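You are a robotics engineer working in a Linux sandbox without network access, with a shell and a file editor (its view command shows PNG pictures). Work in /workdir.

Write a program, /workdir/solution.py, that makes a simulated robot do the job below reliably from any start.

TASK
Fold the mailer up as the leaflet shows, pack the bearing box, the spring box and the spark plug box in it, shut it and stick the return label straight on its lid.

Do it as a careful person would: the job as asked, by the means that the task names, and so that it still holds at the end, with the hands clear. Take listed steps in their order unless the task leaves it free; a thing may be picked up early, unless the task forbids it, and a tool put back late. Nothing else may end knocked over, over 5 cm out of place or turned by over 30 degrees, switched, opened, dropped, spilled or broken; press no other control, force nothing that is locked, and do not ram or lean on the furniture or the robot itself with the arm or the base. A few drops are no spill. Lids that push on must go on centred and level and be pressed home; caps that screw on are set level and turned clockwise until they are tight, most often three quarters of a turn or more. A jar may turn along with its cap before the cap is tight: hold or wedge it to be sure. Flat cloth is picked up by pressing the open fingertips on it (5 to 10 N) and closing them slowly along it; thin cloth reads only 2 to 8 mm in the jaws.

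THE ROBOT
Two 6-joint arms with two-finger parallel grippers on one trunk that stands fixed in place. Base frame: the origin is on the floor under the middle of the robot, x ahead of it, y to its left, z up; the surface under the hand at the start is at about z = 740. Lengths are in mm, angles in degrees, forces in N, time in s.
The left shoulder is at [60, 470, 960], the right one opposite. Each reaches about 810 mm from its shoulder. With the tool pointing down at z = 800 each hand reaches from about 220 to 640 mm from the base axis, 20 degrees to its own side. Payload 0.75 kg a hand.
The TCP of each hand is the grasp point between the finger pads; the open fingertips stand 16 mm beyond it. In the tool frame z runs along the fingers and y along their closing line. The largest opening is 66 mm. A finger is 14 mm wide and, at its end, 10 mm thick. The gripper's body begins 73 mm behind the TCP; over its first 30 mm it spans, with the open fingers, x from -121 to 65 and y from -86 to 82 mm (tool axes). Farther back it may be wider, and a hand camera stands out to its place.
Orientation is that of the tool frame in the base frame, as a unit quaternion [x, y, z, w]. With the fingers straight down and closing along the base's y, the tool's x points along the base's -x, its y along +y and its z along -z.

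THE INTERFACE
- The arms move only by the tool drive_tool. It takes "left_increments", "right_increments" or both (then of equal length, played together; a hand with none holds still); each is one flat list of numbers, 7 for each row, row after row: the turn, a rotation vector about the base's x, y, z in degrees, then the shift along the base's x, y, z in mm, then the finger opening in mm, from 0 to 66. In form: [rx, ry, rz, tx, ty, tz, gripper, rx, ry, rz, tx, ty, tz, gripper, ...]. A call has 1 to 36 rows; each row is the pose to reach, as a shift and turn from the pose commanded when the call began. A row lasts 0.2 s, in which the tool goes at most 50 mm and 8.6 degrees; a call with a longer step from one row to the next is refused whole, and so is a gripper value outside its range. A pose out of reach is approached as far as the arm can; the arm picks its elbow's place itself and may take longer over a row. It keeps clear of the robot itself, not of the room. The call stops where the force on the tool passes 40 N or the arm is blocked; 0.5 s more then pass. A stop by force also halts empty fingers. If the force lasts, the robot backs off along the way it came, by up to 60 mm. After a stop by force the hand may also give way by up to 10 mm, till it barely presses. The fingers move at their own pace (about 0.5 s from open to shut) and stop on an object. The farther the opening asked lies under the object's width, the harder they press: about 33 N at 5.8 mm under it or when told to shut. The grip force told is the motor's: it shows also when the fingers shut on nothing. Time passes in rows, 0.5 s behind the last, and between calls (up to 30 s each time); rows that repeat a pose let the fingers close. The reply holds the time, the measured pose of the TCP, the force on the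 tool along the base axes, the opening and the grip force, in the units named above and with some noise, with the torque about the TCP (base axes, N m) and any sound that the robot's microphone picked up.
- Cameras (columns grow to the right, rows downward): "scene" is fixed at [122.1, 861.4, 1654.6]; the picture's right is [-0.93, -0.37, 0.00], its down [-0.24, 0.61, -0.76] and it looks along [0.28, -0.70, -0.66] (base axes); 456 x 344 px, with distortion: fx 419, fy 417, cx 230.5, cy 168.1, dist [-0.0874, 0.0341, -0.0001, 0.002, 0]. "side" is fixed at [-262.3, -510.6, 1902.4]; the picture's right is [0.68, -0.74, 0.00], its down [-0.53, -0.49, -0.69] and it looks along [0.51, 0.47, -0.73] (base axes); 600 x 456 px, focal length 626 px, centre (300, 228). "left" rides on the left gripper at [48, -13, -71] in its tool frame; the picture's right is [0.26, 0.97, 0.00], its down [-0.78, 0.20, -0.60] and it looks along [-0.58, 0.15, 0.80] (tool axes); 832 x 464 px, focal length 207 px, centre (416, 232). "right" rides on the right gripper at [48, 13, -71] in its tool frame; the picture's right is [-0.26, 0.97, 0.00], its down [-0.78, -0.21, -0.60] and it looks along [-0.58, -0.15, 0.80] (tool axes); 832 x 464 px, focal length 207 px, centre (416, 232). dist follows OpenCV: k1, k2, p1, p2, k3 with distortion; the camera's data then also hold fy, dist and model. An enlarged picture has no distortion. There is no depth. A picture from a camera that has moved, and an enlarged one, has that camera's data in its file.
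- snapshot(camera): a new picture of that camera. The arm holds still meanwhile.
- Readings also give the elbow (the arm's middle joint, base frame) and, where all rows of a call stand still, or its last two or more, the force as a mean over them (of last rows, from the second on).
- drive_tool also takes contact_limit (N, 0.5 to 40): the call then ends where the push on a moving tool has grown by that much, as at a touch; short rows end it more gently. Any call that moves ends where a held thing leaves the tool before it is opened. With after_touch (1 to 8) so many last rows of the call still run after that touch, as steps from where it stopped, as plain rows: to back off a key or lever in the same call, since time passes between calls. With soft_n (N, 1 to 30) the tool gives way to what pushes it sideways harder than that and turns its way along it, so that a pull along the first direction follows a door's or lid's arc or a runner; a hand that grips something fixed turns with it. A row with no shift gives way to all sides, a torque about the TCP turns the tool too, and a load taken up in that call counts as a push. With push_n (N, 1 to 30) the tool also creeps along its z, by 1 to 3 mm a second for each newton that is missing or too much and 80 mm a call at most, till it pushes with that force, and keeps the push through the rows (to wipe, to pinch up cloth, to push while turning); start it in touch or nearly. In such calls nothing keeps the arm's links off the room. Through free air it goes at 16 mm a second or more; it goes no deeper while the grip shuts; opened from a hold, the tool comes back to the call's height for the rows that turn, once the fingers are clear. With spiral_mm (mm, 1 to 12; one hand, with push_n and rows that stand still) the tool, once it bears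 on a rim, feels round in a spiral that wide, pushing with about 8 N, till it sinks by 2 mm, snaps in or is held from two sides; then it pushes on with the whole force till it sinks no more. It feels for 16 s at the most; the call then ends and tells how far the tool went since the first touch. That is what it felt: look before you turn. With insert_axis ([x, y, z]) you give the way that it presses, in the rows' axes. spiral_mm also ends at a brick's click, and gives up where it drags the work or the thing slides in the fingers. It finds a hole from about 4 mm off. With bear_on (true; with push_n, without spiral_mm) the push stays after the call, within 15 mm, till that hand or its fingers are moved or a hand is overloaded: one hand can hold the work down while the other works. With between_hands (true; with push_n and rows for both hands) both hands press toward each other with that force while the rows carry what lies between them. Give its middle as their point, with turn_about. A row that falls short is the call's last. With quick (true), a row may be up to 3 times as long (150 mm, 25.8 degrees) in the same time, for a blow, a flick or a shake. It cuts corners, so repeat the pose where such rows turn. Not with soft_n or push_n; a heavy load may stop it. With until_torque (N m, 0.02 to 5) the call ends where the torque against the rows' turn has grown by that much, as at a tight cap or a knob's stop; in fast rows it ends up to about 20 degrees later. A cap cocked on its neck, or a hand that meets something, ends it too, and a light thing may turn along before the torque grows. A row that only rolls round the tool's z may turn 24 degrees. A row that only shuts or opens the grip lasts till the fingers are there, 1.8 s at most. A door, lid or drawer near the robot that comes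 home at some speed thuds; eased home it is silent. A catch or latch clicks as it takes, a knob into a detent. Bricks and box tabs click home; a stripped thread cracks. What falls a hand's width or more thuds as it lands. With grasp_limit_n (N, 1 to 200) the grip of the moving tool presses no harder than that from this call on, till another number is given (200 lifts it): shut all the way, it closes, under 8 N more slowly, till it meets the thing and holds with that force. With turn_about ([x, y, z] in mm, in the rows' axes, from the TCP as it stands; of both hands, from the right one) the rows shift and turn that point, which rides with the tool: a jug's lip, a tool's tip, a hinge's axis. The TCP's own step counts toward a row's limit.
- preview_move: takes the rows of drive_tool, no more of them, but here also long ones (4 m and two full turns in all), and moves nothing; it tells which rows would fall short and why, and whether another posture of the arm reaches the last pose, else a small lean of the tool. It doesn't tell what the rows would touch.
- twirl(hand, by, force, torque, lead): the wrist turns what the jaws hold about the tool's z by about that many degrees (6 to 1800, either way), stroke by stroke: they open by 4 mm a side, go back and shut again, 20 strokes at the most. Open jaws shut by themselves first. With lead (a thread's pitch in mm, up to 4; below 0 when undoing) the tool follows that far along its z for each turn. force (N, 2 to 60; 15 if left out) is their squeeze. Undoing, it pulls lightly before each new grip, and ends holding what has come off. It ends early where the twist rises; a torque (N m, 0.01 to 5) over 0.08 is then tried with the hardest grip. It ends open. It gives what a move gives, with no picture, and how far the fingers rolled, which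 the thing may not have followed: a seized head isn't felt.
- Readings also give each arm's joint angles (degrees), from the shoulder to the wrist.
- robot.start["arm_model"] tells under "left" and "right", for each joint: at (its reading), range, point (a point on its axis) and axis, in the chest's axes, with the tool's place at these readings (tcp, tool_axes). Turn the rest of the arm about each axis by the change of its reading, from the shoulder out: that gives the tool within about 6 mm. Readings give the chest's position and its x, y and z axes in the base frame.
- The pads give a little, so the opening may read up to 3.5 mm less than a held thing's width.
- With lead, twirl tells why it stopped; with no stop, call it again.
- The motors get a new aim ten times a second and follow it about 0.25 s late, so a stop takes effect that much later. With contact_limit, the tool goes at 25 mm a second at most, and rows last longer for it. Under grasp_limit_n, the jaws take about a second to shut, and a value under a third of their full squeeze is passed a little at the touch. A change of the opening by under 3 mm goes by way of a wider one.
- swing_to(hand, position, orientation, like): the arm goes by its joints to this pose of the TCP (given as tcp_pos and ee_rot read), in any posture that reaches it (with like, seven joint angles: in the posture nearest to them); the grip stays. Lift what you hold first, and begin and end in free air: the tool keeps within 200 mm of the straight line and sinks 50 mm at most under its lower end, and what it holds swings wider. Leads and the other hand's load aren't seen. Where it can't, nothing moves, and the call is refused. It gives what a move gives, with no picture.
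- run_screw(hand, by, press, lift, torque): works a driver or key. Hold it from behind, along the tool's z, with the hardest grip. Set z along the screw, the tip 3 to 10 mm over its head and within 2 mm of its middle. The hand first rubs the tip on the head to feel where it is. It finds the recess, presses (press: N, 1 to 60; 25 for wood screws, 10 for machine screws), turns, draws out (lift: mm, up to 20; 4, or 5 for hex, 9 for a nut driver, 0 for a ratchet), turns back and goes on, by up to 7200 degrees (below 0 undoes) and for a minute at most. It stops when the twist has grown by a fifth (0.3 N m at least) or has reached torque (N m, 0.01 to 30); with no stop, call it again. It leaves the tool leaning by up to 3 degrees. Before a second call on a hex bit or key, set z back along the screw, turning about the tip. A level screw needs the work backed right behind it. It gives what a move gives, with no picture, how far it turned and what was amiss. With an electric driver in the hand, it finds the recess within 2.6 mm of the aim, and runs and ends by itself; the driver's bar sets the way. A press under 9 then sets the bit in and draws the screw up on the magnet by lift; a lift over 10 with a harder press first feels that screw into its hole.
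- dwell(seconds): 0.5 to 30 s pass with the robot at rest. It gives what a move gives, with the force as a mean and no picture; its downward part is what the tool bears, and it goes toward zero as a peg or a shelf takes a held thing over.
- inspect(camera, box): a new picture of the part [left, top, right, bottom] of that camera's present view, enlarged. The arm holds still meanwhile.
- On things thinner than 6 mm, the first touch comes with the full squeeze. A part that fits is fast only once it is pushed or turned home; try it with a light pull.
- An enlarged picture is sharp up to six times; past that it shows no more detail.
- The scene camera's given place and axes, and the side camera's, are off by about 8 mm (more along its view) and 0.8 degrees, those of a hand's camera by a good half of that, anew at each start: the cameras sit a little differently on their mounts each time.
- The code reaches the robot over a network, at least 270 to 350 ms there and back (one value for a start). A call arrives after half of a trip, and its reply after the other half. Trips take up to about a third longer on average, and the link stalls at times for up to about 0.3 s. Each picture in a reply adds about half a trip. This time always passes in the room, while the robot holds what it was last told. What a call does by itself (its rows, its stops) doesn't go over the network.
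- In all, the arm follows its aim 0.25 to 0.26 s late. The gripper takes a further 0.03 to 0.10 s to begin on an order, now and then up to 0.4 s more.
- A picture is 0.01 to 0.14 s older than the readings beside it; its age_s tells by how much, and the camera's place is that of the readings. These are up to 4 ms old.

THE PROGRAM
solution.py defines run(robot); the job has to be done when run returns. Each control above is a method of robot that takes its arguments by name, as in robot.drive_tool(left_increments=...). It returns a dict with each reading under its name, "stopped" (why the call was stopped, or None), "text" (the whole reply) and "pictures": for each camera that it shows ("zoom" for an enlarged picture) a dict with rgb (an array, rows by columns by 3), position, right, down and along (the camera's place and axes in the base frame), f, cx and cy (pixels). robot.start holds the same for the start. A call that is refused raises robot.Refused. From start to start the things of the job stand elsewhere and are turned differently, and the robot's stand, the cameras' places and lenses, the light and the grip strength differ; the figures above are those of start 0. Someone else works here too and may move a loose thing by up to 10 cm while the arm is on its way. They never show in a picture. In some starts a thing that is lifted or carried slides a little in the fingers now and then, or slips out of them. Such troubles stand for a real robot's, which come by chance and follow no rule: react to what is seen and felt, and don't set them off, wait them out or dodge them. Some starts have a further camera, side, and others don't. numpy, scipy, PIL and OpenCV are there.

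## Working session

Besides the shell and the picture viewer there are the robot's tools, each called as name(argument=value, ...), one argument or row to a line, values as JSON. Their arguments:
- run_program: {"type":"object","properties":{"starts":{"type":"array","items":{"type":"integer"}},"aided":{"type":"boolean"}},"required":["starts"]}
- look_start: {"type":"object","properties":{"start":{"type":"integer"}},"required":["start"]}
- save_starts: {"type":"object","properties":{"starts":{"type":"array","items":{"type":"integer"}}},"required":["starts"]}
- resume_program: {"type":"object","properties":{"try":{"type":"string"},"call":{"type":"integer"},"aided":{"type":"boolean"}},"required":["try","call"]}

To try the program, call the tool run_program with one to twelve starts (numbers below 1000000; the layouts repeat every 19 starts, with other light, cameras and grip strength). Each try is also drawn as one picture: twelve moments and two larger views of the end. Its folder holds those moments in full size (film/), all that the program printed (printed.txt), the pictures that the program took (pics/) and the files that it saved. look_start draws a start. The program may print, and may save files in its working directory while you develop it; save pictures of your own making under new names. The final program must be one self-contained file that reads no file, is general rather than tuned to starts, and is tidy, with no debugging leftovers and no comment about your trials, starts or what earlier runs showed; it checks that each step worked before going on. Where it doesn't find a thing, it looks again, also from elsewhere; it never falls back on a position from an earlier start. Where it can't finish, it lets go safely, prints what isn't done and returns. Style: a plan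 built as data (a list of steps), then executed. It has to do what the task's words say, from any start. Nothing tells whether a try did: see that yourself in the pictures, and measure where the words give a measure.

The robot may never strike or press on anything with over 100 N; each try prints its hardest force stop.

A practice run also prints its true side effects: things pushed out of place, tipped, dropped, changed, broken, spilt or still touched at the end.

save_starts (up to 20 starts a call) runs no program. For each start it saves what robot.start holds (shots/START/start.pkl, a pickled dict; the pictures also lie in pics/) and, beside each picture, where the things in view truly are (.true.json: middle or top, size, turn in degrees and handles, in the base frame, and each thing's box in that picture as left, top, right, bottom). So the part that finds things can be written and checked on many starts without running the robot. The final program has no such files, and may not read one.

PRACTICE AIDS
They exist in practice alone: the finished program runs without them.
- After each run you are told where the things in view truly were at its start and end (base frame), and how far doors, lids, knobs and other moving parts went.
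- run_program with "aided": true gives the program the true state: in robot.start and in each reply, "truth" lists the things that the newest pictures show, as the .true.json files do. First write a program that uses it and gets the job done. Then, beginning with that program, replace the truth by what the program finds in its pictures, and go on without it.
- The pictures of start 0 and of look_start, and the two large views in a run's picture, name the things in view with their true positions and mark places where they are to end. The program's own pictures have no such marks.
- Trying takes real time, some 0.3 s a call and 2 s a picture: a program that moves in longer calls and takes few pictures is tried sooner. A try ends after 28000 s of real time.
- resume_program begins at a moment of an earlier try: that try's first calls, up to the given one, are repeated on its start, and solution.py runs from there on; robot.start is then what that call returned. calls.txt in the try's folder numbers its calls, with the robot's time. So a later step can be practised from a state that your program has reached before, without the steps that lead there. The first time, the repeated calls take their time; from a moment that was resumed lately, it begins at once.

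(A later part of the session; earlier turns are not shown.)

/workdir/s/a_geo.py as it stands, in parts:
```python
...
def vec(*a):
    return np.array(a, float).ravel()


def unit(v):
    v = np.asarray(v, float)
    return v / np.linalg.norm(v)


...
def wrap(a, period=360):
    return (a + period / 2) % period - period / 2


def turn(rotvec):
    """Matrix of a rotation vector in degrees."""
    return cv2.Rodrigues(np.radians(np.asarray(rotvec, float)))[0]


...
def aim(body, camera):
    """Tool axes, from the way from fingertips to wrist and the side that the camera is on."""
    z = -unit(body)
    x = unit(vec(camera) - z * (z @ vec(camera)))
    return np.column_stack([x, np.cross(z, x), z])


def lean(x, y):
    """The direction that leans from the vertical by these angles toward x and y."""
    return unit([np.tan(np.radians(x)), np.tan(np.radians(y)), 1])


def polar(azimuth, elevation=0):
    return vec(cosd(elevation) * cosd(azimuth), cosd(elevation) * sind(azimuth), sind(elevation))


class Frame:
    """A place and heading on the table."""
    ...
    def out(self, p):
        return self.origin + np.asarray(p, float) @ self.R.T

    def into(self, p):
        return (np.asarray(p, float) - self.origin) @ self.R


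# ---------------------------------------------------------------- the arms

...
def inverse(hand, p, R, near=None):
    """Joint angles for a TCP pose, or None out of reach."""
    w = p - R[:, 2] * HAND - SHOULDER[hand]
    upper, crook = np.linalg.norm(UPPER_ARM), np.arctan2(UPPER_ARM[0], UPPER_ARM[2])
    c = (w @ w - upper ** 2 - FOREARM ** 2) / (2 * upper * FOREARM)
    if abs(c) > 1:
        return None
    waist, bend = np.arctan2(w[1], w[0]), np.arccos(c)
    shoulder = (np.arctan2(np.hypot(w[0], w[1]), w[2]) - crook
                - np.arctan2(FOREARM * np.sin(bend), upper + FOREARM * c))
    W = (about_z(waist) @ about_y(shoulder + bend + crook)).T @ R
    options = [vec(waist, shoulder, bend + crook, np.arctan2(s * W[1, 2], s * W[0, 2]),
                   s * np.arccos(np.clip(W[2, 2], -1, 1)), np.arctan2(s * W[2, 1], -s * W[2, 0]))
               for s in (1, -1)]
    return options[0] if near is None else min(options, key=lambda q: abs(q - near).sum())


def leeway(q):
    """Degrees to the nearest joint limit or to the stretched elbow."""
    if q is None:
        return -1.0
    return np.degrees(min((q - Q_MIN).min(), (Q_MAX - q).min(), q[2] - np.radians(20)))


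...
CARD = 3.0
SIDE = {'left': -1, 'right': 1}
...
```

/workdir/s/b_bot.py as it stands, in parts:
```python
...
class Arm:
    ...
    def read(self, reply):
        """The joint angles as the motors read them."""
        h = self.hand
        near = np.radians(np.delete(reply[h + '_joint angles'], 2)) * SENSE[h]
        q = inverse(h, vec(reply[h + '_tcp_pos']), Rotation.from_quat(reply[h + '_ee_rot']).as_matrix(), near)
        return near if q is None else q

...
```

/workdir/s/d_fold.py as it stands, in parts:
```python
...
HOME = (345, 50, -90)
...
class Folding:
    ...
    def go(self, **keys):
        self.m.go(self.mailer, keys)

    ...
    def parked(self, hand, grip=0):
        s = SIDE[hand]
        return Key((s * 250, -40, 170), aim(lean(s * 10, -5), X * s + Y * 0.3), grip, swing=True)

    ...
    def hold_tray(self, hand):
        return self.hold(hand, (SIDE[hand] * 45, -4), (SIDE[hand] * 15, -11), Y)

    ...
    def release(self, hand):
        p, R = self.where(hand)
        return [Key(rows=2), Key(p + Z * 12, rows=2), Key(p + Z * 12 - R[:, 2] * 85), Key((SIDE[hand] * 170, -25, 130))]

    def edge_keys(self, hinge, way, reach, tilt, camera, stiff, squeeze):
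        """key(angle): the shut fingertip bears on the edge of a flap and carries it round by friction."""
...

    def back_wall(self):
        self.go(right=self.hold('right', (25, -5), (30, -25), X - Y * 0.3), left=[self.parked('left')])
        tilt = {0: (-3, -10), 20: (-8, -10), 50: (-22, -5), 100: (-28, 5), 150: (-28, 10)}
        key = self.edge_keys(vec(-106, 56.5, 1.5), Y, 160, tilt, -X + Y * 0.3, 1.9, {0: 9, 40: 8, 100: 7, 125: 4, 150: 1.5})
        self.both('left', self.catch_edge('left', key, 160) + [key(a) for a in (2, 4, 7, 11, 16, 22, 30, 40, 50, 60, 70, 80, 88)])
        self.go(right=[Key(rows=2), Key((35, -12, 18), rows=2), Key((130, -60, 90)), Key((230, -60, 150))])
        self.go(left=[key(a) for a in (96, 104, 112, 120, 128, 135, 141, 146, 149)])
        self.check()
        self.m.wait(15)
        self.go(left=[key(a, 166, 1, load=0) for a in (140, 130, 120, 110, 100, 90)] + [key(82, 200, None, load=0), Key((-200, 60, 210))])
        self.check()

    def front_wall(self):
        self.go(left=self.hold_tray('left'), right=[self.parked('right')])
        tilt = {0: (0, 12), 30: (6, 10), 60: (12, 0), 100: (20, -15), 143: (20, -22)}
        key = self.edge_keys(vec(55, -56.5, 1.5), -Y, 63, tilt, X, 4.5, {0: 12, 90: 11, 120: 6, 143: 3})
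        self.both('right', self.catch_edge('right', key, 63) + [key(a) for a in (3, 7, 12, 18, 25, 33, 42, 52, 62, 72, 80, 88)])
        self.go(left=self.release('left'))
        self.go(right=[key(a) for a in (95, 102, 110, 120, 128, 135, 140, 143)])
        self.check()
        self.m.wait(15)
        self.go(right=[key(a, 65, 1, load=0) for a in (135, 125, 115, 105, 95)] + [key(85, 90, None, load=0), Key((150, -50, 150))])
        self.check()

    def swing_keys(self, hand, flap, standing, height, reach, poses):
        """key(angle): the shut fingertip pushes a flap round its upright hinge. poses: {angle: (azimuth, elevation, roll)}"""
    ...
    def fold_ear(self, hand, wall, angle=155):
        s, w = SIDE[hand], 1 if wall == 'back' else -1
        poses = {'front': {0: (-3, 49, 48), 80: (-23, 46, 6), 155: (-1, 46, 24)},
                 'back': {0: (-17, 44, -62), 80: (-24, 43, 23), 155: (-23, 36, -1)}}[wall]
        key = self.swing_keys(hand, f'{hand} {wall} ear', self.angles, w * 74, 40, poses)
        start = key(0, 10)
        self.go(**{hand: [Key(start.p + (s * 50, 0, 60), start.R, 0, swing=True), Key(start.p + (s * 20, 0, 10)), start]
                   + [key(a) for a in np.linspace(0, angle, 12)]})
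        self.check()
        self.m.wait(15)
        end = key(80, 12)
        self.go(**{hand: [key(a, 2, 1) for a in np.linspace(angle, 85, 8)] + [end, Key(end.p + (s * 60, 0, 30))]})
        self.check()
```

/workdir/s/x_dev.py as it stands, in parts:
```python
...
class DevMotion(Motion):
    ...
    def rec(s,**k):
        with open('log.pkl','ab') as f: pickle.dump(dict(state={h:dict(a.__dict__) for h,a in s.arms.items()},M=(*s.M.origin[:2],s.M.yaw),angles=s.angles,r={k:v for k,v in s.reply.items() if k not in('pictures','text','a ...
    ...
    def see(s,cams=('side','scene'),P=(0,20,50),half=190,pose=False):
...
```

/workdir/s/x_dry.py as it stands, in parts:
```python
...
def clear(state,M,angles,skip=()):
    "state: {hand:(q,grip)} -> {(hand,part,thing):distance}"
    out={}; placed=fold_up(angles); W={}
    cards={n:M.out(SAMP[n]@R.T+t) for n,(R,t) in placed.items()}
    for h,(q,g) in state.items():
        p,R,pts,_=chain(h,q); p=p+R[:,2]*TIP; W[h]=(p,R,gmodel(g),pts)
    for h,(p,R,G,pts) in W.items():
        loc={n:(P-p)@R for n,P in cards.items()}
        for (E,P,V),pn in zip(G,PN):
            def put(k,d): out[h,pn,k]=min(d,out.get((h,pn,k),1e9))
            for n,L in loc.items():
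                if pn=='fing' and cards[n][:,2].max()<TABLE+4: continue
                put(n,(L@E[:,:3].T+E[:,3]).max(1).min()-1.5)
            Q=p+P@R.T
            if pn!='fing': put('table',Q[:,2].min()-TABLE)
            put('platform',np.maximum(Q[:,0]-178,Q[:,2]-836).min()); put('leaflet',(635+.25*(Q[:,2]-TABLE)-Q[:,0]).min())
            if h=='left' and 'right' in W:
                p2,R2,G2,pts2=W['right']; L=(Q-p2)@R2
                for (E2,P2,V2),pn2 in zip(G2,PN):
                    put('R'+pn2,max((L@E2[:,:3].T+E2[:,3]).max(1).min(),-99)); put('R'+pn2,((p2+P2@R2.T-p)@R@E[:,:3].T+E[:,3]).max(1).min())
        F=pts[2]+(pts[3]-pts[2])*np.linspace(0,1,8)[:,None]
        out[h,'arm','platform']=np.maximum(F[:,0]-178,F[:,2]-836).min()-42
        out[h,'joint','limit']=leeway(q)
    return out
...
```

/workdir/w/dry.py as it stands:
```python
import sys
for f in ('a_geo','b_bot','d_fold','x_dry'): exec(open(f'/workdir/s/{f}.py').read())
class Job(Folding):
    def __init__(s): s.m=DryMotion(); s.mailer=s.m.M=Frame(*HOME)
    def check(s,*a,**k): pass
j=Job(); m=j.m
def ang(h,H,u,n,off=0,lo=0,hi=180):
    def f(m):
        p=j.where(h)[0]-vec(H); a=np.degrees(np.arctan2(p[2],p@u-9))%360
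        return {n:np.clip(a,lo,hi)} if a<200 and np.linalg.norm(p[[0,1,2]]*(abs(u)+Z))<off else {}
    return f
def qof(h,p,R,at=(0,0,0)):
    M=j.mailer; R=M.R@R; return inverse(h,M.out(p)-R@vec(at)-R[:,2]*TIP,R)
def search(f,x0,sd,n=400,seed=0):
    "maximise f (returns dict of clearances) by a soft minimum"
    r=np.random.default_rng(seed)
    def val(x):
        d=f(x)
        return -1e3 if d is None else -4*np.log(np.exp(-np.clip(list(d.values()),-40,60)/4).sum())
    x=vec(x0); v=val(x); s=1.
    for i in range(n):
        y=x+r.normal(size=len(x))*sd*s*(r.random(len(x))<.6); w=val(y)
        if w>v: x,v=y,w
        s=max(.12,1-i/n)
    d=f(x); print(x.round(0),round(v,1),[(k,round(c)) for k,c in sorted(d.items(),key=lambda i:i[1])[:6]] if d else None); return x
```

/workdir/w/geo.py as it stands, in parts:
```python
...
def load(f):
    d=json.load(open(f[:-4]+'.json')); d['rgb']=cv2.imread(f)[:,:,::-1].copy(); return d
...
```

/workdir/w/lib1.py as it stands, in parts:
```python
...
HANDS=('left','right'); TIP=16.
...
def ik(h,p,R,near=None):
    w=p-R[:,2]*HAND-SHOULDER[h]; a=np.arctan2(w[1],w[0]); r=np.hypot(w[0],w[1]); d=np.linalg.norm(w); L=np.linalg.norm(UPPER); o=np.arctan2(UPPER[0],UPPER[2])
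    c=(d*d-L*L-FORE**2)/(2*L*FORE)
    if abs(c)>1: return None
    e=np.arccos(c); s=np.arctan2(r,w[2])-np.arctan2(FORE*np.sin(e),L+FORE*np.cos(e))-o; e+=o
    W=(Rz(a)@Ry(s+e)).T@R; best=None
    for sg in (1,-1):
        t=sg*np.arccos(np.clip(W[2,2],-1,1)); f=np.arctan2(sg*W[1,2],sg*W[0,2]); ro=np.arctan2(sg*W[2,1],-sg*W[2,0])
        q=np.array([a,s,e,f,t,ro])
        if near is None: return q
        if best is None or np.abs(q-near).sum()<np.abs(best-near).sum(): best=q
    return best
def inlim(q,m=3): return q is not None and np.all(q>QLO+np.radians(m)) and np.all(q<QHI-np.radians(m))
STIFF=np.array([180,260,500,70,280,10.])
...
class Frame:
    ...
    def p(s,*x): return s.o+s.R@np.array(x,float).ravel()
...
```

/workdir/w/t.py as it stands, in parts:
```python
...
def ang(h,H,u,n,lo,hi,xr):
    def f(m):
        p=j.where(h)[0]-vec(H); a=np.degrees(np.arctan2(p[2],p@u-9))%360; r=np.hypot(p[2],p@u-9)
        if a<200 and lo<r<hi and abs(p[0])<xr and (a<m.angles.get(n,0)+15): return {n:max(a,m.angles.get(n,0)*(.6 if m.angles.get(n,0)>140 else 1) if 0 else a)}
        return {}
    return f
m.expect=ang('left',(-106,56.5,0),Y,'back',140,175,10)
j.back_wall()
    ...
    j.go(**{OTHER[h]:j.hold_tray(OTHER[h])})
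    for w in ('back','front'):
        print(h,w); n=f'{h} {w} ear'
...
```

```bash
cd /workdir && cat > w/t2.py <<'E'
exec(open('/workdir/w/dry.py').read())
A={'back':85,'front':84}
for h in HANDS:
  s=SIDE[h]
  for wall,w,poses in (('back',1,{0: (-17, 44, -62), 80: (-24, 43, 23), 155: (-23, 36, -1)}),('front',-1,{0: (-3, 49, 48), 80: (-23, 46, 6), 155: (-1, 46, 24)})):
    n=f'{h} {wall} ear'
    key=j.swing_keys(h,n,A,w*74,40,poses)
    for a in (0,20,40,60,80,110,130,155):
        k=key(a); q=qof(h,k.p,k.R); d=clear({h:(q,0)},j.mailer,{**A,n:a})
        print(n,a,k.p.round(),j.touched.round(),np.degrees(q).round(),[(k[1:],round(c)) for k,c in sorted(d.items(),key=lambda i:i[1])[:4] if k[2]!=n][:2])
E
python3 w/t2.py
```

```text
left back ear 0 [-140.   82.   17.] [-152.   60.   25.] [ -22.   34.  120. -101.   35. -155.] [(('rail', 'left wing'), 15), (('fing', 'left wing'), 15)]
left back ear 20 [-144.   62.   19.] [-149.   43.   29.] [ -23.   32.  126. -108.   34. -170.] [(('joint', 'limit'), 5), (('rail', 'left inner'), 16)]
left back ear 40 [-140.   44.   20.] [-140.   27.   34.] [ -26.   30.  130. -117.   34.  174.] [(('joint', 'limit'), 1), (('cube', 'left inner'), 17)]
left back ear 60 [-130.   29.   21.] [-123.   22.   28.] [ -30.   29.  132. -126.   34.  157.] [(('d405', 'left wing'), 15), (('joint', 'limit'), 18)]
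left back ear 80 [-116.   20.   22.] [-109.   18.   28.] [ -34.   29.  133. -134.   33.  139.] [(('d405', 'left wing'), 10), (('cube', 'left inner'), 13)]
left back ear 110 [-93.  18.  22.] [-85.  14.  29.] [ -37.   31.  132. -139.   35.  151.] [(('cube', 'left front ear'), 8), (('d405', 'left wing'), 9)]
left back ear 130 [-79.  23.  22.] [-81.  34.  27.] [ -38.   32.  130. -140.   37.  158.] [(('rail', 'left front ear'), 3), (('cube', 'left front ear'), 8)]
left back ear 155 [-68.  33.  21.] [-68.  42.  26.] [ -38.   35.  127. -140.   39.  167.] [(('rail', 'left front ear'), -7), (('rail', 'left wing'), 5)]
left front ear 0 [-140.  -77.   17.] [-152.  -61.   27.] [ -35.   23.  143. -112.   34.  113.] [(('cube', 'platform'), 16), (('rail', 'platform'), 19)]
left front ear 20 [-142.  -56.   19.] [-149.  -43.   27.] [ -33.   24.  142. -115.   34.  123.] [(('rail', 'platform'), 22), (('d405', 'left wing'), 23)]
left front ear 40 [-136.  -39.   21.] [-137.  -29.   23.] [ -34.   24.  141. -121.   33.  134.] [(('d405', 'left wing'), 21), (('rail', 'platform'), 26)]
left front ear 60 [-126.  -27.   22.] [-119.  -29.   28.] [ -36.   25.  139. -129.   31.  145.] [(('cube', 'left inner'), 21), (('d405', 'left wing'), 27)]
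left front ear 80 [-115.  -21.   23.] [-107.  -26.   28.] [ -39.   25.  139. -140.   30.  159.] [(('joint', 'limit'), 16), (('cube', 'left inner'), 20)]
left front ear 110 [-96. -18.  23.] [-89. -24.  30.] [ -38.   27.  133. -122.   30.  142.] [(('cube', 'left inner'), 19), (('fing', 'front'), 21)]
left front ear 130 [-82. -22.  23.] [-76. -28.  28.] [ -38.   28.  130. -112.   31.  132.] [(('fing', 'front'), 12), (('cube', 'left inner'), 18)]
left front ear 155 [-68. -32.  22.] [-72. -44.  22.] [ -39.   30.  126. -102.   33.  121.] [(('fing', 'front'), 1), (('rail', 'left back ear'), 14)]
right back ear 0 [140.  82.  17.] [152.  60.  25.] [ 36.  38. 109. 103.  27. 165.] [(('joint', 'limit'), 10), (('rail', 'right wing'), 15)]
right back ear 20 [144.  62.  19.] [149.  43.  29.] [ 38.  36. 114. 113.  26. 179.] [(('joint', 'limit'), -4), (('rail', 'right inner'), 16)]
right back ear 40 [140.  44.  20.] [140.  27.  34.] [  40.   34.  118.  124.   25. -167.] [(('joint', 'limit'), 8), (('cube', 'right inner'), 17)]
right back ear 60 [130.  29.  21.] [124.  20.  32.] [  44.   34.  119.  134.   24. -151.] [(('d405', 'right wing'), 15), (('cube', 'right inner'), 17)]
right back ear 80 [116.  20.  22.] [109.  18.  28.] [  47.   34.  119.  142.   23. -134.] [(('d405', 'right wing'), 11), (('cube', 'right inner'), 13)]
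right back ear 110 [93. 18. 22.] [86. 15. 29.] [  49.   36.  116.  147.   24. -147.] [(('cube', 'right front ear'), 7), (('d405', 'right wing'), 9)]
right back ear 130 [79. 23. 22.] [81. 33. 27.] [  50.   38.  114.  148.   26. -154.] [(('rail', 'right front ear'), 3), (('cube', 'right front ear'), 8)]
right back ear 155 [68. 32. 21.] [68. 42. 26.] [  49.   40.  111.  148.   28. -163.] [(('rail', 'right front ear'), -7), (('rail', 'right wing'), 5)]
right front ear 0 [140. -77.  17.] [152. -61.  27.] [ 50.  28. 129. 115.  26. -99.] [(('cube', 'platform'), 16), (('rail', 'platform'), 19)]
right front ear 20 [142. -56.  19.] [149. -43.  27.] [  48.   29.  128.  120.   25. -111.] [(('rail', 'platform'), 22), (('d405', 'right wing'), 23)]
right front ear 40 [136. -39.  21.] [138. -29.  24.] [  49.   29.  126.  126.   23. -123.] [(('d405', 'right wing'), 21), (('rail', 'platform'), 26)]
right front ear 60 [126. -27.  22.] [119. -29.  28.] [  50.   30.  125.  135.   21. -137.] [(('cube', 'right inner'), 21), (('d405', 'right wing'), 27)]
right front ear 80 [115. -21.  23.] [107. -26.  28.] [  52.   31.  123.  148.   20. -155.] [(('cube', 'right inner'), 20), (('joint', 'limit'), 20)]
right front ear 110 [ 95. -18.  23.] [ 88. -23.  30.] [  50.   33.  117.  122.   21. -130.] [(('cube', 'right inner'), 19), (('fing', 'front'), 20)]
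right front ear 130 [ 82. -22.  23.] [ 75. -28.  30.] [  50.   35.  114.  109.   23. -116.] [(('fing', 'front'), 12), (('cube', 'right inner'), 18)]
right front ear 155 [ 68. -32.  22.] [ 72. -44.  22.] [  50.   36.  110.   97.   26. -103.] [(('fing', 'front'), 1), (('rail', 'right back ear'), 14)]
```

```bash
cd /workdir && python3 - <<'E'
s=open('s/a_geo.py').read()
s=s.replace("""    return options[0] if near is None else min(options, key=lambda q: abs(q - near).sum())
""","""    if near is None:
        return min(options, key=lambda q: abs(q[3]) + 0.3 * abs(q[5]) + 9 * (leeway(q) < 5))
    return min(options, key=lambda q: abs(q - near).sum())
""")
open('s/a_geo.py','w').write(s)
E
cat > w/t2.py <<'E'
exec(open('/workdir/w/dry.py').read())
h='right'; s=1
qh=qof('left',(-45,-4,4.5),aim(lean(-15,-11),Y))
wall=sys.argv[1]
w=1 if wall=='back' else -1
A={'back':85,'front':84}
if wall=='back': A['right front ear']=90
n=f'{h} {wall} ear'
def f(x):
    poses={0:x[0:3],80:x[3:6],155:x[6:9]}
    key=j.swing_keys(h,n,A,w*74,x[9],poses); out={}; q=None
    for a in (0,30,55,80,110,135,155):
        k=key(a); q=qof(h,k.p,k.R)
        if q is None: return None
        B={**A,n:a}
        d=clear({h:(q,0),'left':(qh,0)},j.mailer,B)
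        out.update({(a,*kk):c for kk,c in d.items() if not(kk[2]==n and kk[1]=='fing') and (kk[0]==h or kk[2][0]=='R')})
        out[a,'high']=42-j.touched[2]; out[a,'sing']=abs(np.degrees(q[4]))
        out[a,'r']=np.hypot(j.touched[0]-100,abs(j.touched[1])-58)-18
        out[a,'tip']=35-np.linalg.norm(j.touched-k.p)
    return out
x0={'back':(-17,44,-62,-24,43,23,-23,36,-1,40),'front':(-3,49,48,-23,46,6,-1,46,24,40)}[wall]
search(f,x0,vec(8,4,12,8,4,12,8,4,12,2),500)
E
(OMP_NUM_THREADS=1 python3 w/t2.py back > w/o1.txt &  OMP_NUM_THREADS=1 python3 w/t2.py front > w/o2.txt; wait); cat w/o1.txt w/o2.txt
```

```text
[  2.  42. -62. -20.  42.   6. -21.  37.  -3.  33.] -4.1 [((155, 'right', 'rail', 'right wing'), 5), ((135, 'right', 'fing', 'right front ear'), 7), ((155, 'right', 'fing', 'right front ear'), 7), ((155, 'right', 'cube', 'right top'), 9), ((155, 'right', 'cube', 'right outer'), 9), ((0, 'tip'), 9)]
[ -1.  47.  54. -12.  48.   3.  -0.  43.  21.  43.] -0.4 [((155, 'right', 'fing', 'front'), 3), ((155, 'right', 'rail', 'right back ear'), 10), ((135, 'right', 'rail', 'right wing'), 12), ((155, 'right', 'rail', 'right wing'), 12), ((135, 'right', 'fing', 'front'), 13), ((110, 'high'), 14)]
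```

```bash
cd /workdir && head -30 runs/022_start0/calls.txt | cut -c1-150; python3 - <<'E'
s=open('s/d_fold.py').read()
s=s.replace("""{'front': {0: (-3, 49, 48), 80: (-23, 46, 6), 155: (-1, 46, 24)},
                 'back': {0: (-17, 44, -62), 80: (-24, 43, 23), 155: (-23, 36, -1)}}[wall]""","""{'front': {0: (-1, 47, 50), 80: (-12, 48, 3), 155: (0, 43, 21)},
                 'back': {0: (0, 42, -60), 80: (-20, 42, 6), 155: (-21, 37, -3)}}[wall]""")
s=s.replace("w * 74, 40, poses)","w * 74, 38 - w * 4, poses)")
s=s.replace("""    def back_wall(self):""","""    def drag(self, goal):
        \"\"\"Slide the blank to this place under two fingertips.\"\"\"
        start, middle = self.mailer, vec(0, 45, CARD + 1)
        spin, shift = wrap(goal.yaw - start.yaw), goal.out(middle) - start.out(middle)
        n = int(max(np.linalg.norm(shift) / 12, abs(spin) / 5)) + 2
        keys = {}
        for hand, s in SIDE.items():
            R = aim(lean(0, -s * 14), Y * s)
            path = [start.out(middle) + shift * t - turn(Z * spin * (t - 0.5)) @ Y * s * 85 for t in np.linspace(0, 1, n)]
            keys[hand] = ([Key(path[0] + Z * 25, R, 0, rows=8), Key(path[0], rows=3), Key(path[0], push=-Z * 9, rows=2)]
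                          + [Key(b, push=unit(b - a + 1e-6) * 4 - Z * 9, rows=1) for a, b in zip(path, path[1:])]
                          + [Key(path[-1], push=-Z * 9, rows=2), Key(path[-1], rows=1), Key(path[-1] + Z * 80, rows=3)])
        self.m.go(WORLD, {h: [Key(k[0].p + Z * 90, k[0].R, 0, swing=True)] for h, k in keys.items()})
        self.m.go(WORLD, keys)
        self.mailer = goal

    def back_wall(self):""")
s=s.replace("key = self.edge_keys(vec(55, -56.5, 1.5), -Y, 63, tilt, X, 4.5,","key = self.edge_keys(vec(55, -56.5, 1.5), -Y, 63, tilt, -X, 4.5,")
open('s/d_fold.py','w').write(s)
s=open('s/a_geo.py').read()
s=s.replace("""# ---------------------------------------------------------------- the arms""","""WORLD = Frame(z=0)


# ---------------------------------------------------------------- the arms""").replace("@ self.R\n\n\n\nWORLD","@ self.R\n\n\nWORLD")
open('s/a_geo.py','w').write(s)
E
python3 - <<'E'
s=open('/workdir/w/t.py').read()
s=s.replace("for w in ('back','front')","for w in ('front','back')").replace("m.expect=ang('left'","j.mailer=m.M=Frame(370,-21,-84); j.drag(Frame(*HOME)); m.M=j.mailer\nm.expect=ang('left'")
open('/workdir/w/t.py','w').write(s)
E
python3 w/t.py
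```

```text
1 1.0 s swing_to
2 2.0 s swing_to
3 10.2 s drive_tool
4 15.3 s drive_tool
5 23.0 s drive_tool
6 25.1 s drive_tool
7 28.3 s drive_tool
8 28.5 s inspect
9 31.2 s drive_tool
10 31.5 s inspect
11 33.7 s drive_tool
12 33.9 s inspect
13 36.2 s drive_tool
14 36.5 s inspect
15 38.3 s drive_tool
16 38.7 s inspect
17 41.3 s drive_tool
18 41.4 s inspect
19 44.9 s drive_tool
20 47.5 s drive_tool
21 49.6 s drive_tool
22 52.8 s drive_tool
23 53.2 s inspect
24 55.4 s drive_tool
25 56.9 s drive_tool
26 57.2 s inspect
27 59.4 s drive_tool
28 62.7 s drive_tool
29 78.5 s dwell
30 78.9 s inspect
#0 n18 
#1 n25 
#2 n40 
#3 n30 l.fing/lwing=2@26 l.fing/lid=4@26 l.fing/tuck=4@24 l.rail/leaflet=8@25
#4 n35 l.fing/lwing=-5@19 l.fing/lid=1@17 l.fing/tuck=4@20 l.rail/leaflet=12@0
#5 n15 l.fing/lwing=-1@0 l.fing/lid=6@0 r.rail/platform=8@7
#6 n18 l.fing/lwing=-3@17 l.fing/lid=5@17
#7 n13 l.fing/lwing=-1@0 l.fing/lid=5@1 l.fing/tuck=11@5
#8 n23 l.cube/lwing=11@18 l.cube/lid=11@22
#9 n45 r.rail/platform=4@42 r.fing/front=7@41 l.cube/lwing=11@0 l.cube/lid=11@0 l.rail/Rrail=12@39
#10 n33 r.fing/front=-3@9 r.rail/platform=4@1 l.rail/Rwrist=10@5 l.cube/lwing=11@27 l.cube/lid=11@27 l.rail/Rrail=12@5
#11 n13 r.fing/front=-2@0 l.rail/Rcube=9@5 l.cube/lwing=11@2 l.cube/lid=11@2
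#12 n16 r.fing/front=-2@0 l.joint/limit=1@15 r.joint/limit=1@15
#13 n12 r.fing/front=-2@3 l.joint/limit=5@0 r.joint/limit=5@0
#14 n37 
#15 n26 l.cube/lwing=11@21 l.cube/lid=11@25
right front
#16 n57 r.fing/rfront ear=-5@35 r.fing/front=2@56 r.cube/platform=10@32 r.rail/rback ear=10@56 l.cube/lwing=11@0 l.cube/lid=11@0 r.rail/rwing=11@55
#17 n13 r.fing/rfront ear=1@3 r.fing/front=4@0 r.rail/rback ear=10@0 l.cube/lwing=11@0 l.cube/lid=11@0 r.rail/rwing=11@1
right back
#18 n38 r.fing/rback ear=-8@17 r.rail/rwing=4@37 r.fing/rfront ear=7@35 r.cube/rtop=8@37 r.cube/router=8@37 r.cube/rinner=9@37 r.d405/rwing=11@27
#19 n13 r.fing/rback ear=-2@9 r.rail/rwing=5@0 r.fing/rfront ear=6@1 r.cube/rtop=8@0 r.cube/router=8@0 r.cube/rinner=9@0 r.d405/rwing=11@8
#20 n13 l.cube/lwing=11@2 l.cube/lid=11@2
#21 n18 
#22 n26 r.fing/rfront ear=8@23 r.rail/rfront ear=10@22 r.fing/rback ear=11@22 r.cube/rwing=11@22 r.cube/lid=11@24
left front
#23 n45 l.fing/lfront ear=-5@23 l.fing/front=2@44 r.fing/rfront ear=8@0 l.cube/platform=10@18 r.rail/rfront ear=10@0 l.rail/lback ear=10@44 r.fing/rback ear=11@0
#24 n13 l.fing/lfront ear=1@5 l.fing/front=4@0 r.fing/rfront ear=8@0 l.rail/lback ear=10@0 r.rail/rfront ear=10@0 r.fing/rback ear=11@0 r.cube/rwing=11@0
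left back
#25 n69 l.fing/lback ear=-8@48 l.rail/lwing=4@68 l.fing/lfront ear=7@66 r.fing/rfront ear=8@0 l.cube/ltop=8@68 l.cube/louter=8@68 l.cube/linner=9@68
#26 n13 l.fing/lback ear=-1@9 l.rail/lwing=5@0 l.fing/lfront ear=6@1 r.fing/rfront ear=8@0 l.cube/ltop=8@0 l.cube/louter=8@0 l.cube/linner=9@0
#27 n13 r.fing/rfront ear=8@0 r.rail/rfront ear=10@0 r.fing/rback ear=11@0 r.cube/rwing=11@0 r.cube/lid=11@2
```

```bash
cd /workdir && sed -i "s/W\[h\]=(p,R,gmodel(g),pts)/W[h]=(p,R,gmodel(g),pts); out[h,'joint','limit']=leeway(q)/; /^        out\[h,'joint','limit'\]=leeway(q)/d" s/x_dry.py && cat > w/t2.py <<'E'
exec(open('/workdir/w/dry.py').read())
tilt = {0: (0, 12), 30: (6, 10), 60: (12, 0), 100: (20, -15), 143: (20, -22)}
for cam in (X,-X):
  key = j.edge_keys(vec(55, -56.5, 1.5), -Y, 63, tilt, cam, 4.5, {0: 12, 90: 11, 120: 6, 143: 3})
  for hc in (Y,Y+X*.4):
    q=None
    for a in (0,30,60,88,110,143):
        k=key(a); R=j.mailer.R@k.R; q=inverse('right',j.mailer.out(k.p)-R@k.at-R[:,2]*TIP,R,q)
        st={'right':(q,0)}
        if a<90: st['left']=(qof('left',(-45,-4,4.5),aim(lean(-15,-11),hc)),0)
        d=clear(st,j.mailer,{'back':86,'front':a})
        print(cam[0],hc[0],a,np.degrees(q).round(),[(k,round(c)) for k,c in sorted(d.items(),key=lambda i:i[1])[:4] if k!=('right','fing','front')][:3])
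for h in HANDS:
    k=j.parked(h); print(np.degrees(qof(h,k.p,k.R)).round())
E
python3 w/t2.py
```

```text
1.0 0.0 0 [ 67.  47.  78.  13.  61. -30.] [(('left', 'd405', 'Rd405'), -19), (('left', 'wrist', 'Rd405'), 4), (('right', 'rail', 'platform'), 6)]
1.0 0.0 30 [ 66.  40.  84.  14.  56. -32.] [(('left', 'wrist', 'Rd405'), -1), (('left', 'd405', 'Rd405'), 1), (('left', 'cube', 'left wing'), 11)]
1.0 0.0 60 [ 66.  33.  92.   7.  44. -28.] [(('left', 'wrist', 'Rd405'), 6), (('left', 'cube', 'left wing'), 11), (('left', 'cube', 'lid'), 11)]
1.0 0.0 88 [ 66.  30.  98.  -4.  32. -23.] [(('left', 'cube', 'left wing'), 11), (('left', 'fing', 'front'), 11), (('left', 'cube', 'lid'), 11)]
1.0 0.0 110 [ 65.  31.  99. -14.  26. -16.] [(('right', 'rail', 'platform'), 17), (('right', 'fing', 'right front ear'), 30), (('right', 'rail', 'right wing'), 36)]
1.0 0.0 143 [ 64.  35.  98. -28.  23.  -6.] [(('right', 'rail', 'right wing'), 20), (('right', 'rail', 'lid'), 23), (('right', 'rail', 'platform'), 26)]
1.0 0.4 0 [ 67.  47.  78.  13.  61. -30.] [(('left', 'wrist', 'Rd405'), -4), (('left', 'rail', 'Rd405'), -4), (('left', 'd405', 'Rd405'), 1)]
1.0 0.4 30 [ 66.  40.  84.  14.  56. -32.] [(('left', 'wrist', 'Rd405'), -1), (('left', 'cube', 'lid'), 6), (('left', 'rail', 'Rd405'), 7)]
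1.0 0.4 60 [ 66.  33.  92.   7.  44. -28.] [(('left', 'cube', 'lid'), 6), (('left', 'cube', 'left wing'), 16), (('left', 'wrist', 'Rd405'), 17)]
1.0 0.4 88 [ 66.  30.  98.  -4.  32. -23.] [(('left', 'fing', 'front'), 4), (('left', 'cube', 'lid'), 6), (('left', 'rail', 'front'), 15)]
1.0 0.4 110 [ 65.  31.  99. -14.  26. -16.] [(('right', 'rail', 'platform'), 17), (('right', 'fing', 'right front ear'), 30), (('right', 'rail', 'right wing'), 36)]
1.0 0.4 143 [ 64.  35.  98. -28.  23.  -6.] [(('right', 'rail', 'right wing'), 20), (('right', 'rail', 'lid'), 23), (('right', 'rail', 'platform'), 26)]
-1.0 0.0 0 [ 67.  47.  78.  13.  61. 150.] [(('right', 'rail', 'platform'), 6), (('left', 'rail', 'Rwrist'), 10), (('left', 'cube', 'left wing'), 11)]
-1.0 0.0 30 [ 66.  40.  84.  14.  56. 148.] [(('left', 'cube', 'left wing'), 11), (('left', 'cube', 'lid'), 11), (('left', 'd405', 'platform'), 18)]
-1.0 0.0 60 [ 66.  33.  92.   7.  44. 152.] [(('left', 'cube', 'left wing'), 11), (('left', 'cube', 'lid'), 11), (('left', 'rail', 'Rcube'), 17)]
-1.0 0.0 88 [ 66.  30.  98.  -4.  32. 157.] [(('left', 'cube', 'left wing'), 11), (('left', 'fing', 'front'), 11), (('left', 'cube', 'lid'), 11)]
-1.0 0.0 110 [ 65.  31.  99. -14.  26. 164.] [(('right', 'joint', 'limit'), 11), (('right', 'rail', 'platform'), 17), (('right', 'fing', 'right front ear'), 30)]
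-1.0 0.0 143 [ 64.  35.  98. -28.  23. 174.] [(('right', 'joint', 'limit'), 1), (('right', 'rail', 'right wing'), 20), (('right', 'rail', 'lid'), 23)]
-1.0 0.4 0 [ 67.  47.  78.  13.  61. 150.] [(('left', 'rail', 'Rcube'), 1), (('right', 'rail', 'platform'), 6), (('left', 'cube', 'lid'), 6)]
-1.0 0.4 30 [ 66.  40.  84.  14.  56. 148.] [(('left', 'rail', 'Rcube'), -1), (('left', 'cube', 'lid'), 6), (('left', 'rail', 'Rrail'), 15)]
-1.0 0.4 60 [ 66.  33.  92.   7.  44. 152.] [(('left', 'cube', 'lid'), 6), (('left', 'cube', 'left wing'), 16), (('left', 'rail', 'Rcube'), 17)]
-1.0 0.4 88 [ 66.  30.  98.  -4.  32. 157.] [(('left', 'fing', 'front'), 4), (('left', 'cube', 'lid'), 6), (('left', 'rail', 'front'), 15)]
-1.0 0.4 110 [ 65.  31.  99. -14.  26. 164.] [(('right', 'joint', 'limit'), 11), (('right', 'rail', 'platform'), 17), (('right', 'fing', 'right front ear'), 30)]
-1.0 0.4 143 [ 64.  35.  98. -28.  23. 174.] [(('right', 'joint', 'limit'), 1), (('right', 'rail', 'right wing'), 20), (('right', 'rail', 'lid'), 23)]
[-30. -11. 130.  -8.  52.  81.]
[ 46.  -0. 118.   4.  52. -64.]
```

```bash
cd /workdir && sed -i 's/100: (20, -15), 143: (20, -22)}/100: (12, -15), 143: (8, -22)}/' s/d_fold.py && python3 w/t.py | sed -n 9,15p
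cat > s/x_run.py <<'E'


class DevJob(Folding):
    def __init__(s, robot, k):
        s.m = DevMotion(robot); s.m.M = Frame(*{0: (370.2, -21.1, -84), 13: (330.6, 15.8, -88.24)}[k]); s.m.start(k)
    mailer = property(lambda s: s.m.M, lambda s, v: setattr(s.m, 'M', v))
    angles = property(lambda s: s.m.angles)
    def check(s, cams=('side',), **k): s.m.see(cams, **k)
    def locate(s): s.m.see(('side', 'scene'), pose=True)
    def move(s, *a): s.drag(Frame(*a))
    def park(s, *hands): s.go(**{h: [s.parked(h)] for h in hands})
    def take(s, h): s.go(**{h: s.hold_tray(h), OTHER[h]: [s.parked(OTHER[h])]})
    def leave(s, h): s.go(**{h: s.release(h)})
def run(robot):
    j = DevJob(robot, START)
    for i, (name, *args) in list(enumerate(STEPS))[FROM:TO]:
        print('==', i, name, *args); j.m.rec(step=i)
        try: getattr(j, name)(*args)
        except Failed as e: print('FAILED', e); j.check(('side', 'scene')); return
    j.m.rec(step=i + 1)
E
cat > s/x_steps.py <<'E'
START = 0
STEPS = [('move', 345, 0, -90), ('park', 'left', 'right'), ('locate',), ('back_wall',), ('locate',), ('front_wall',), ('park', 'left', 'right'), ('locate',),
         ('take', 'left'), ('fold_ear', 'right', 'front'), ('fold_ear', 'right', 'back'), ('leave', 'left'), ('park', 'left', 'right'), ('locate',),
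         ('take', 'right'), ('fold_ear', 'left', 'front'), ('fold_ear', 'left', 'back'), ('leave', 'right'), ('park', 'left', 'right'), ('locate',),
]
E
cat > w/mk.py <<'E'
import sys,pickle,glob,os
# usage: mk.py FROM TO [run]
fr,to=int(sys.argv[1]),int(sys.argv[2]); head=f'FROM,TO={fr},{to}\n'
if len(sys.argv)>3:
    d=glob.glob('/workdir/runs/'+sys.argv[3]+'*')[0]; L=[]
    with open(d+'/log.pkl','rb') as f:
        while True:
            try: L.append(pickle.load(f))
            except EOFError: break
    t=[l['r']['time'] for l in L if l.get('step')==fr][0]
    c=min([(abs(float(l.split()[1])-t),int(l.split()[0])) for l in open(d+'/calls.txt') if l[0].isdigit()])[1]
    head+=f'RESUME=({os.path.basename(d)!r},{c})\n'; print('resume',os.path.basename(d),c)
parts=[p for p in sorted(glob.glob('/workdir/s/[a-w]_*.py'))]+['/workdir/s/x_dev.py','/workdir/s/x_steps.py','/workdir/s/x_run.py']
open('/workdir/solution.py','w').write(head+''.join(open(p).read() for p in parts))
E
python3 w/mk.py 0 99 && python3 -c "import solution"
```

```text
#8 n23 l.cube/lwing=11@18 l.cube/lid=11@22
#9 n45 r.rail/platform=4@42 r.fing/front=7@41 l.cube/lwing=11@0 l.cube/lid=11@0 l.rail/Rrail=12@39
#10 n33 r.fing/front=-3@9 r.rail/platform=4@1 l.rail/Rwrist=10@5 l.cube/lwing=11@27 l.cube/lid=11@27 l.rail/Rrail=12@5
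#11 n13 r.fing/front=-2@0 l.rail/Rcube=5@5 l.cube/lwing=11@2 l.cube/lid=11@2
#12 n16 r.fing/front=-2@0 r.joint/limit=1@15
#13 n12 r.fing/front=-1@4 r.joint/limit=4@0
#14 n37 
```

run_program(
  starts=[0],
  aided=true,
)

```text
start 0: the program ran to its end; ended at 31 s after 10 calls; force stops 0; side effects: return box is still touched; picture: runs/023_start0/film.png
truly, at the start (base frame, mm): mailer middle [374.0, -22.0, 741.0], turned -84.0 degrees; bearing box middle [595.0, 392.0, 749.0], turned -48.0 degrees; mailer inside top [378.0, -21.0, 743.0], turned -84.0 degrees; spring box middle [424.0, 280.0, 749.0], turned 48.0 degrees; spark plug box middle [605.0, 232.0, 751.0], turned 101.0 degrees; return label middle [554.0, -312.0, 815.0], turned -120.0 degrees; mailer front wall middle [287.0, -30.0, 741.0], turned to 0.0 degrees (shut 90.0, open 0.0); mailer right outer wall middle [388.0, -156.0, 741.0], turned to -0.0 degrees (shut 90.0, open 0.0); mailer right front ear middle [300.0, -155.0, 741.0], turned to -0.0 degrees (shut 90.0, open 0.0); mailer right wall top middle [391.0, -191.0, 741.0], turned to 0.0 degrees (shut 90.0, open 0.0); mailer back wall middle [462.0, -13.0, 741.0], turned to -0.0 degrees (shut 90.0, open 0.0); mailer right back ear middle [473.0, -138.0, 741.0], turned to 0.0 degrees (shut 90.0, open 0.0); mailer right inner wall middle [394.0, -225.0, 741.0], turned to 0.0 degrees (shut 90.0, open 0.0); mailer left front ear middle [276.0, 94.0, 741.0], turned to -0.0 degrees (shut 90.0, open 0.0); mailer left outer wall middle [361.0, 113.0, 741.0], turned to -0.0 degrees (shut 90.0, open 0.0); mailer left back ear middle [448.0, 111.0, 741.0], turned to 0.0 degrees (shut 90.0, open 0.0)
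truly, at the end (base frame, mm): mailer middle [359.0, -6.0, 741.0], turned -87.0 degrees; bearing box middle [595.0, 392.0, 749.0], turned -48.0 degrees; mailer inside top [363.0, -5.0, 743.0], turned -87.0 degrees; spring box middle [424.0, 280.0, 749.0], turned 48.0 degrees; spark plug box middle [605.0, 232.0, 751.0], turned 101.0 degrees; return label middle [554.0, -312.0, 815.0], turned -120.0 degrees; mailer front wall middle [272.0, -11.0, 742.0], turned to 0.1 degrees (shut 90.0, open 0.0); mailer right outer wall middle [367.0, -140.0, 741.0], turned to 0.0 degrees (shut 90.0, open 0.0); mailer back wall middle [447.0, -1.0, 741.0], turned to 0.0 degrees (shut 90.0, open 0.0); mailer right front ear middle [280.0, -135.0, 742.0], turned to 0.0 degrees (shut 90.0, open 0.0); mailer right back ear middle [453.0, -125.0, 742.0], turned to 0.0 degrees (shut 90.0, open 0.0); mailer right inner wall middle [371.0, -209.0, 742.0], turned to 0.0 degrees (shut 90.0, open 0.0); mailer left outer wall middle [351.0, 129.0, 742.0], turned to 0.0 degrees (shut 90.0, open 0.0); mailer left front ear middle [266.0, 114.0, 742.0], turned to 0.0 degrees (shut 90.0, open 0.0); mailer left back ear middle [439.0, 124.0, 742.0], turned to 0.0 degrees (shut 90.0, open 0.0); mailer lid middle [533.0, 4.0, 742.0], turned to -0.0 degrees (shut 90.0, open 0.0)
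truly, parts that move: mailer front wall turns from 90 (shut) to 0 (open) degrees: 0 at the start, 0 to 0.1 on the way, 0.1 at the end; mailer right outer wall turns from 90 (shut) to 0 (open) degrees: -0 at the start, -0 to -0 on the way, 0 at the end; mailer right front ear turns from 90 (shut) to 0 (open) degrees: -0 at the start, -0 to -0 on the way, 0 at the end; mailer right wall top turns from 90 (shut) to 0 (open) degrees: 0 at the start, 0 to 0 on the way, 0 at the end; mailer back wall turns from 90 (shut) to 0 (open) degrees: -0 at the start, -0 to -0 on the way, 0 at the end; mailer right back ear turns from 90 (shut) to 0 (open) degrees: 0 at the start, 0 to 0 on the way, 0 at the end; mailer right inner wall turns from 90 (shut) to 0 (open) degrees: 0 at the start, 0 to 0 on the way, 0 at the end; mailer left front ear turns from 90 (shut) to 0 (open) degrees: -0 at the start, -0 to -0 on the way, 0 at the end
== 0 move 345 0 -90
t10 l[409,68,859] e[-1,-1,0] r[419,-102,857] e[0,-1,-2]
t15 l[393,84,824] e[-1,0,0] r[388,-86,824] e[2,-1,0]
== 1 park left right
t23 l[-250,-40,169] e[0,0,-1] r[251,-40,170] e[1,0,0]
== 2 locate
     | ([358.0, -7.0, 742.0], -87.0, 0) [354.2  -6.7 -86.6]
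== 3 back_wall
t30 r[26,-7,6] e[1,-2,2] l[-248,-38,171] e[2,2,1]
t30 l[-248,-38,171] e[2,2,1]
FAILED the left hand cannot go straight to [585. 111. 749.]
     | ([359.0, -6.0, 741.0], -87.0, 0)
```

```bash
cd /workdir && python3 - <<'E'
import json,glob
for k in range(19):
    T={}
    for f in glob.glob(f'shots/{k}/pics/*.true.json'):
        for v in json.load(open(f)).values():
            if isinstance(v,list):
                for t in v: T[t['name']]=t
    print(k,len(glob.glob(f'shots/{k}/pics/*.png')),*[f"{n.split()[0][:4]}({T[n]['centre'][0]:.0f},{T[n]['centre'][1]:.0f},{T[n]['yaw']:.0f})" if n in T else '-' for n in ('mailer','return label','bearing box','spring box','spark plug box')])
E
python3 -c "
import pickle
s=pickle.load(open('/workdir/shots/0/start.pkl','rb'))
print([j['range'] for j in s['arm_model']['right']['joints']] if 'joints' in s['arm_model']['right'] else s['arm_model']['right'])"
```

```text
0 4 mail(374,-22,-84) retu(554,-312,-120) bear(595,392,-48) spri(424,280,48) spar(605,232,101)
1 4 mail(310,23,-80) retu(598,-316,-78) bear(428,274,-46) spri(553,358,2) spar(565,244,173)
2 4 mail(342,-66,-107) retu(635,-400,-129) bear(541,364,-149) spri(575,189,-44) spar(460,235,104)
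3 4 mail(281,66,-81) retu(402,-305,-61) bear(438,456,-156) spri(596,275,117) spar(418,329,-141)
4 4 mail(346,52,-113) retu(436,-357,-66) bear(511,381,169) spri(602,274,-28) spar(310,335,-79)
5 4 mail(465,20,106) retu(440,-383,-73) bear(551,372,-24) spri(332,302,6) spar(670,286,-102)
6 4 mail(350,54,-74) retu(469,-239,-91) bear(527,413,84) spri(377,371,9) spar(436,281,-114)
7 4 mail(341,-58,-72) retu(500,-309,-90) bear(378,350,80) spri(603,205,-155) spar(318,221,16)
8 4 mail(330,39,-86) retu(451,-312,-82) bear(405,373,-7) spri(446,529,155) spar(294,346,39)
9 4 mail(279,47,-91) retu(451,-361,-86) bear(337,500,116) spri(511,237,-91) spar(479,423,7)
10 4 mail(357,-96,-59) retu(602,-296,-93) bear(501,156,104) spri(437,379,136) spar(444,259,20)
11 4 mail(246,-76,-119) retu(454,-435,-50) bear(331,279,108) spri(352,372,-70) spar(444,228,161)
12 4 mail(317,3,-93) retu(517,-401,-120) bear(303,391,-157) spri(586,172,45) spar(491,305,15)
13 4 mail(329,16,-89) retu(452,-254,-103) bear(503,439,165) spri(468,249,-161) spar(594,366,-113)
14 4 mail(368,41,-100) retu(590,-357,-81) bear(742,273,-8) spri(505,355,-138) spar(387,374,79)
15 4 mail(443,-13,72) retu(596,-289,-100) bear(290,376,149) spri(511,294,-65) spar(377,242,160)
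16 4 mail(350,-137,-94) retu(480,-356,-91) bear(463,213,100) spri(658,266,122) spar(309,340,-133)
17 4 mail(353,51,-76) retu(576,-278,-108) bear(294,352,91) spri(506,366,135) spar(387,300,-41)
18 4 mail(283,-32,-73) retu(314,-453,-83) bear(305,370,-114) spri(391,259,-121) spar(497,241,178)
{'at': [54.26, 28.1, 0.0, 65.38, 0.01, 87.36, 54.15], 'range': [[-175.0, 175.0], [-104.0, 70.0], [0.0, 0.0], [2.0, 178.0], [-175.0, 175.0], [-105.0, 126.0], [-175.0, 175.0]], 'point': [[60.0, -470.0, -48.1], [60.0, -470.0, 0.0], [60.0, -470.0, 0.0], [173.2, -312.7, 236.6], [289.8, -150.6, 224.5], [348.1, -69.6, 218.4], [347.2, -70.9, 113.7]], 'axis': [[0.0, 0.0, 1.0], [-0.8117, 0.5841, 0.0], [0.0, 0.0, 0.0], [-0.8117, 0.5841, 0.0], [0.5831, 0.8102, -0.0607], [-0.8116, 0.5842, 0.0002], [-0.0087, -0.0118, -0.9999]], 'slides': [False, False, False, False, False, False, False], 'tcp': [346.5, -72.0, 18.7], 'tool_axes': [[-1.0, -0.001, 0.0079], [-0.0011, 0.9999, -0.0118], [-0.0079, -0.0118, -0.9999]]}
```

```bash
cd /workdir && cat > w/t2.py <<'E'
exec(open('/workdir/w/dry.py').read())
def f(x):
    tilt = {0: (x[0], 12), 30: (x[0], 10), 60: (x[0], 0), 100: (20, -15), 143: (20, -22)}
    key = j.edge_keys(vec(x[1], -56.5, 1.5), -Y, 63, tilt, X, 4.5, {0: 12, 90: 11, 120: 6, 143: 3}); out={}
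    qh=qof('left',(x[2],x[3],4.5),aim(lean(x[4],x[5]),polar(x[6])))
    if qh is None: return None
    out['sing']=np.degrees(abs(qh[4])); out['near']=140-(x[1]-x[2]); out['x']=(85-x[1])*2; out['l']=(25-x[0])*2; out['y']=25-x[3]
    for a,rise in ((0,70),(0,30),(0,0),(30,0),(60,0),(88,0)):
        k=key(a,rise=rise); q=qof('right',k.p,k.R,k.at)
        d=clear({'right':(q,0),'left':(qh,0)},j.mailer,{'back':86,'front':a})
        out.update({(a,rise,*kk):c for kk,c in d.items() if kk!=('right','fing','front') and kk[2]!='platform'})
    return out
search(f,(12,65,-45,-4,-15,-11,90),vec(4,5,5,4,5,4,10),300)
E
python3 w/t2.py
```

```text
[ 20.  71. -53.  -9.  -7. -12.  89.] 0.8 [((88, 0, 'left', 'fing', 'front'), 7), ((88, 0, 'left', 'fing', 'left front ear'), 10), ('l', 11), ((0, 0, 'left', 'wrist', 'Rd405'), 14), ((88, 0, 'left', 'rail', 'front'), 14), ((0, 30, 'left', 'wrist', 'Rd405'), 15)]
```

```bash
cd /workdir && python3 - <<'E'
s=open('s/d_fold.py').read()
s=s.replace("(SIDE[hand] * 45, -4), (SIDE[hand] * 15, -11), Y)","(SIDE[hand] * 48, -4), (SIDE[hand] * 12, -11), Y)")
s=s.replace("tilt = {0: (0, 12), 30: (6, 10), 60: (12, 0), 100: (12, -15), 143: (8, -22)}","tilt = {0: (18, 12), 30: (18, 10), 60: (18, 0), 100: (20, -15), 143: (20, -22)}")
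s=s.replace("vec(55, -56.5, 1.5), -Y, 63, tilt, -X, 4.5,","vec(68, -56.5, 1.5), -Y, 63, tilt, X, 4.5,")
s=s.replace("tilt = {0: (-3, -10), 20: (-8, -10),","tilt = {0: (-8, -12), 20: (-10, -10),")
s=s.replace("""+ [Key(path[-1], push=-Z * 9, rows=2), Key(path[-1], rows=1), Key(path[-1] + Z * 80, rows=3)])""",""")""")
s=s.replace("""        self.m.go(WORLD, keys)
""","""        self.m.go(WORLD, keys)
        self.m.go(WORLD, {h: [Key(rows=2), Key(k[-1].p + Z * 80, rows=3)] for h, k in keys.items()})
""")
open('s/d_fold.py','w').write(s)
s=open('s/x_run.py').read()
s=s.replace("def run(robot):","""    def stage(s, name, x, y):
        T = s.m.see(('side', 'scene'), half=330); t = T[name]; c = vec(*t['centre'][:2], 746) - (3.8, -.7, 0)
        R = min((aim(Z, polar(t['yaw'] + k)) for k in (0, 180)), key=lambda R: abs(inverse('left', c + Z * TIP, R)[5]))
        d = vec(x, y, 746)
        s.m.go(WORLD, dict(left=[Key(c + Z * 90, R, 66, swing=True), Key(c), Key(c, grip=0, rows=4), Key(c, rows=2), Key(c + Z * 70), Key(d + Z * 70), Key(d), Key(d, grip=66, rows=3), Key(d + Z * 90)]))
def run(robot):""")
open('s/x_run.py','w').write(s)
s=open('s/x_steps.py').read()
s=s.replace("[('move', 345, 0, -90), ","[('stage', 'spring box', 400, 440), ('move', 345, 50, -90), ('park', 'left', 'right'), ('locate',), ('move', 345, 50, -90), ")
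open('s/x_steps.py','w').write(s)
E
python3 w/t.py | sed -n 4,16p; python3 w/mk.py 0 99
```

```text
#3 n40 
#4 n29 l.fing/lwing=2@25 l.fing/lid=4@25 l.fing/tuck=5@23
#5 n35 l.fing/lwing=-5@19 l.fing/lid=1@17 l.fing/tuck=4@20
#6 n15 l.fing/lwing=-1@0 l.fing/lid=6@0 r.rail/platform=8@7
#7 n18 l.fing/lwing=-3@17 l.fing/lid=5@17
#8 n13 l.fing/lwing=-1@0 l.fing/lid=5@1 l.fing/tuck=11@5
#9 n23 l.cube/lid=11@20 l.cube/lwing=11@20
#10 n18 r.rail/platform=-5@15 r.fing/platform=11@13 l.cube/lid=11@0 r.cube/platform=11@13 l.cube/lwing=11@0
#11 n33 r.rail/platform=-5@3 l.cube/lid=11@2 l.cube/lwing=11@5
#12 n13 l.rail/Rd405=7@7 l.cube/lid=11@0 l.cube/lwing=11@0
#13 n16 
#14 n12 
#15 n11 
```

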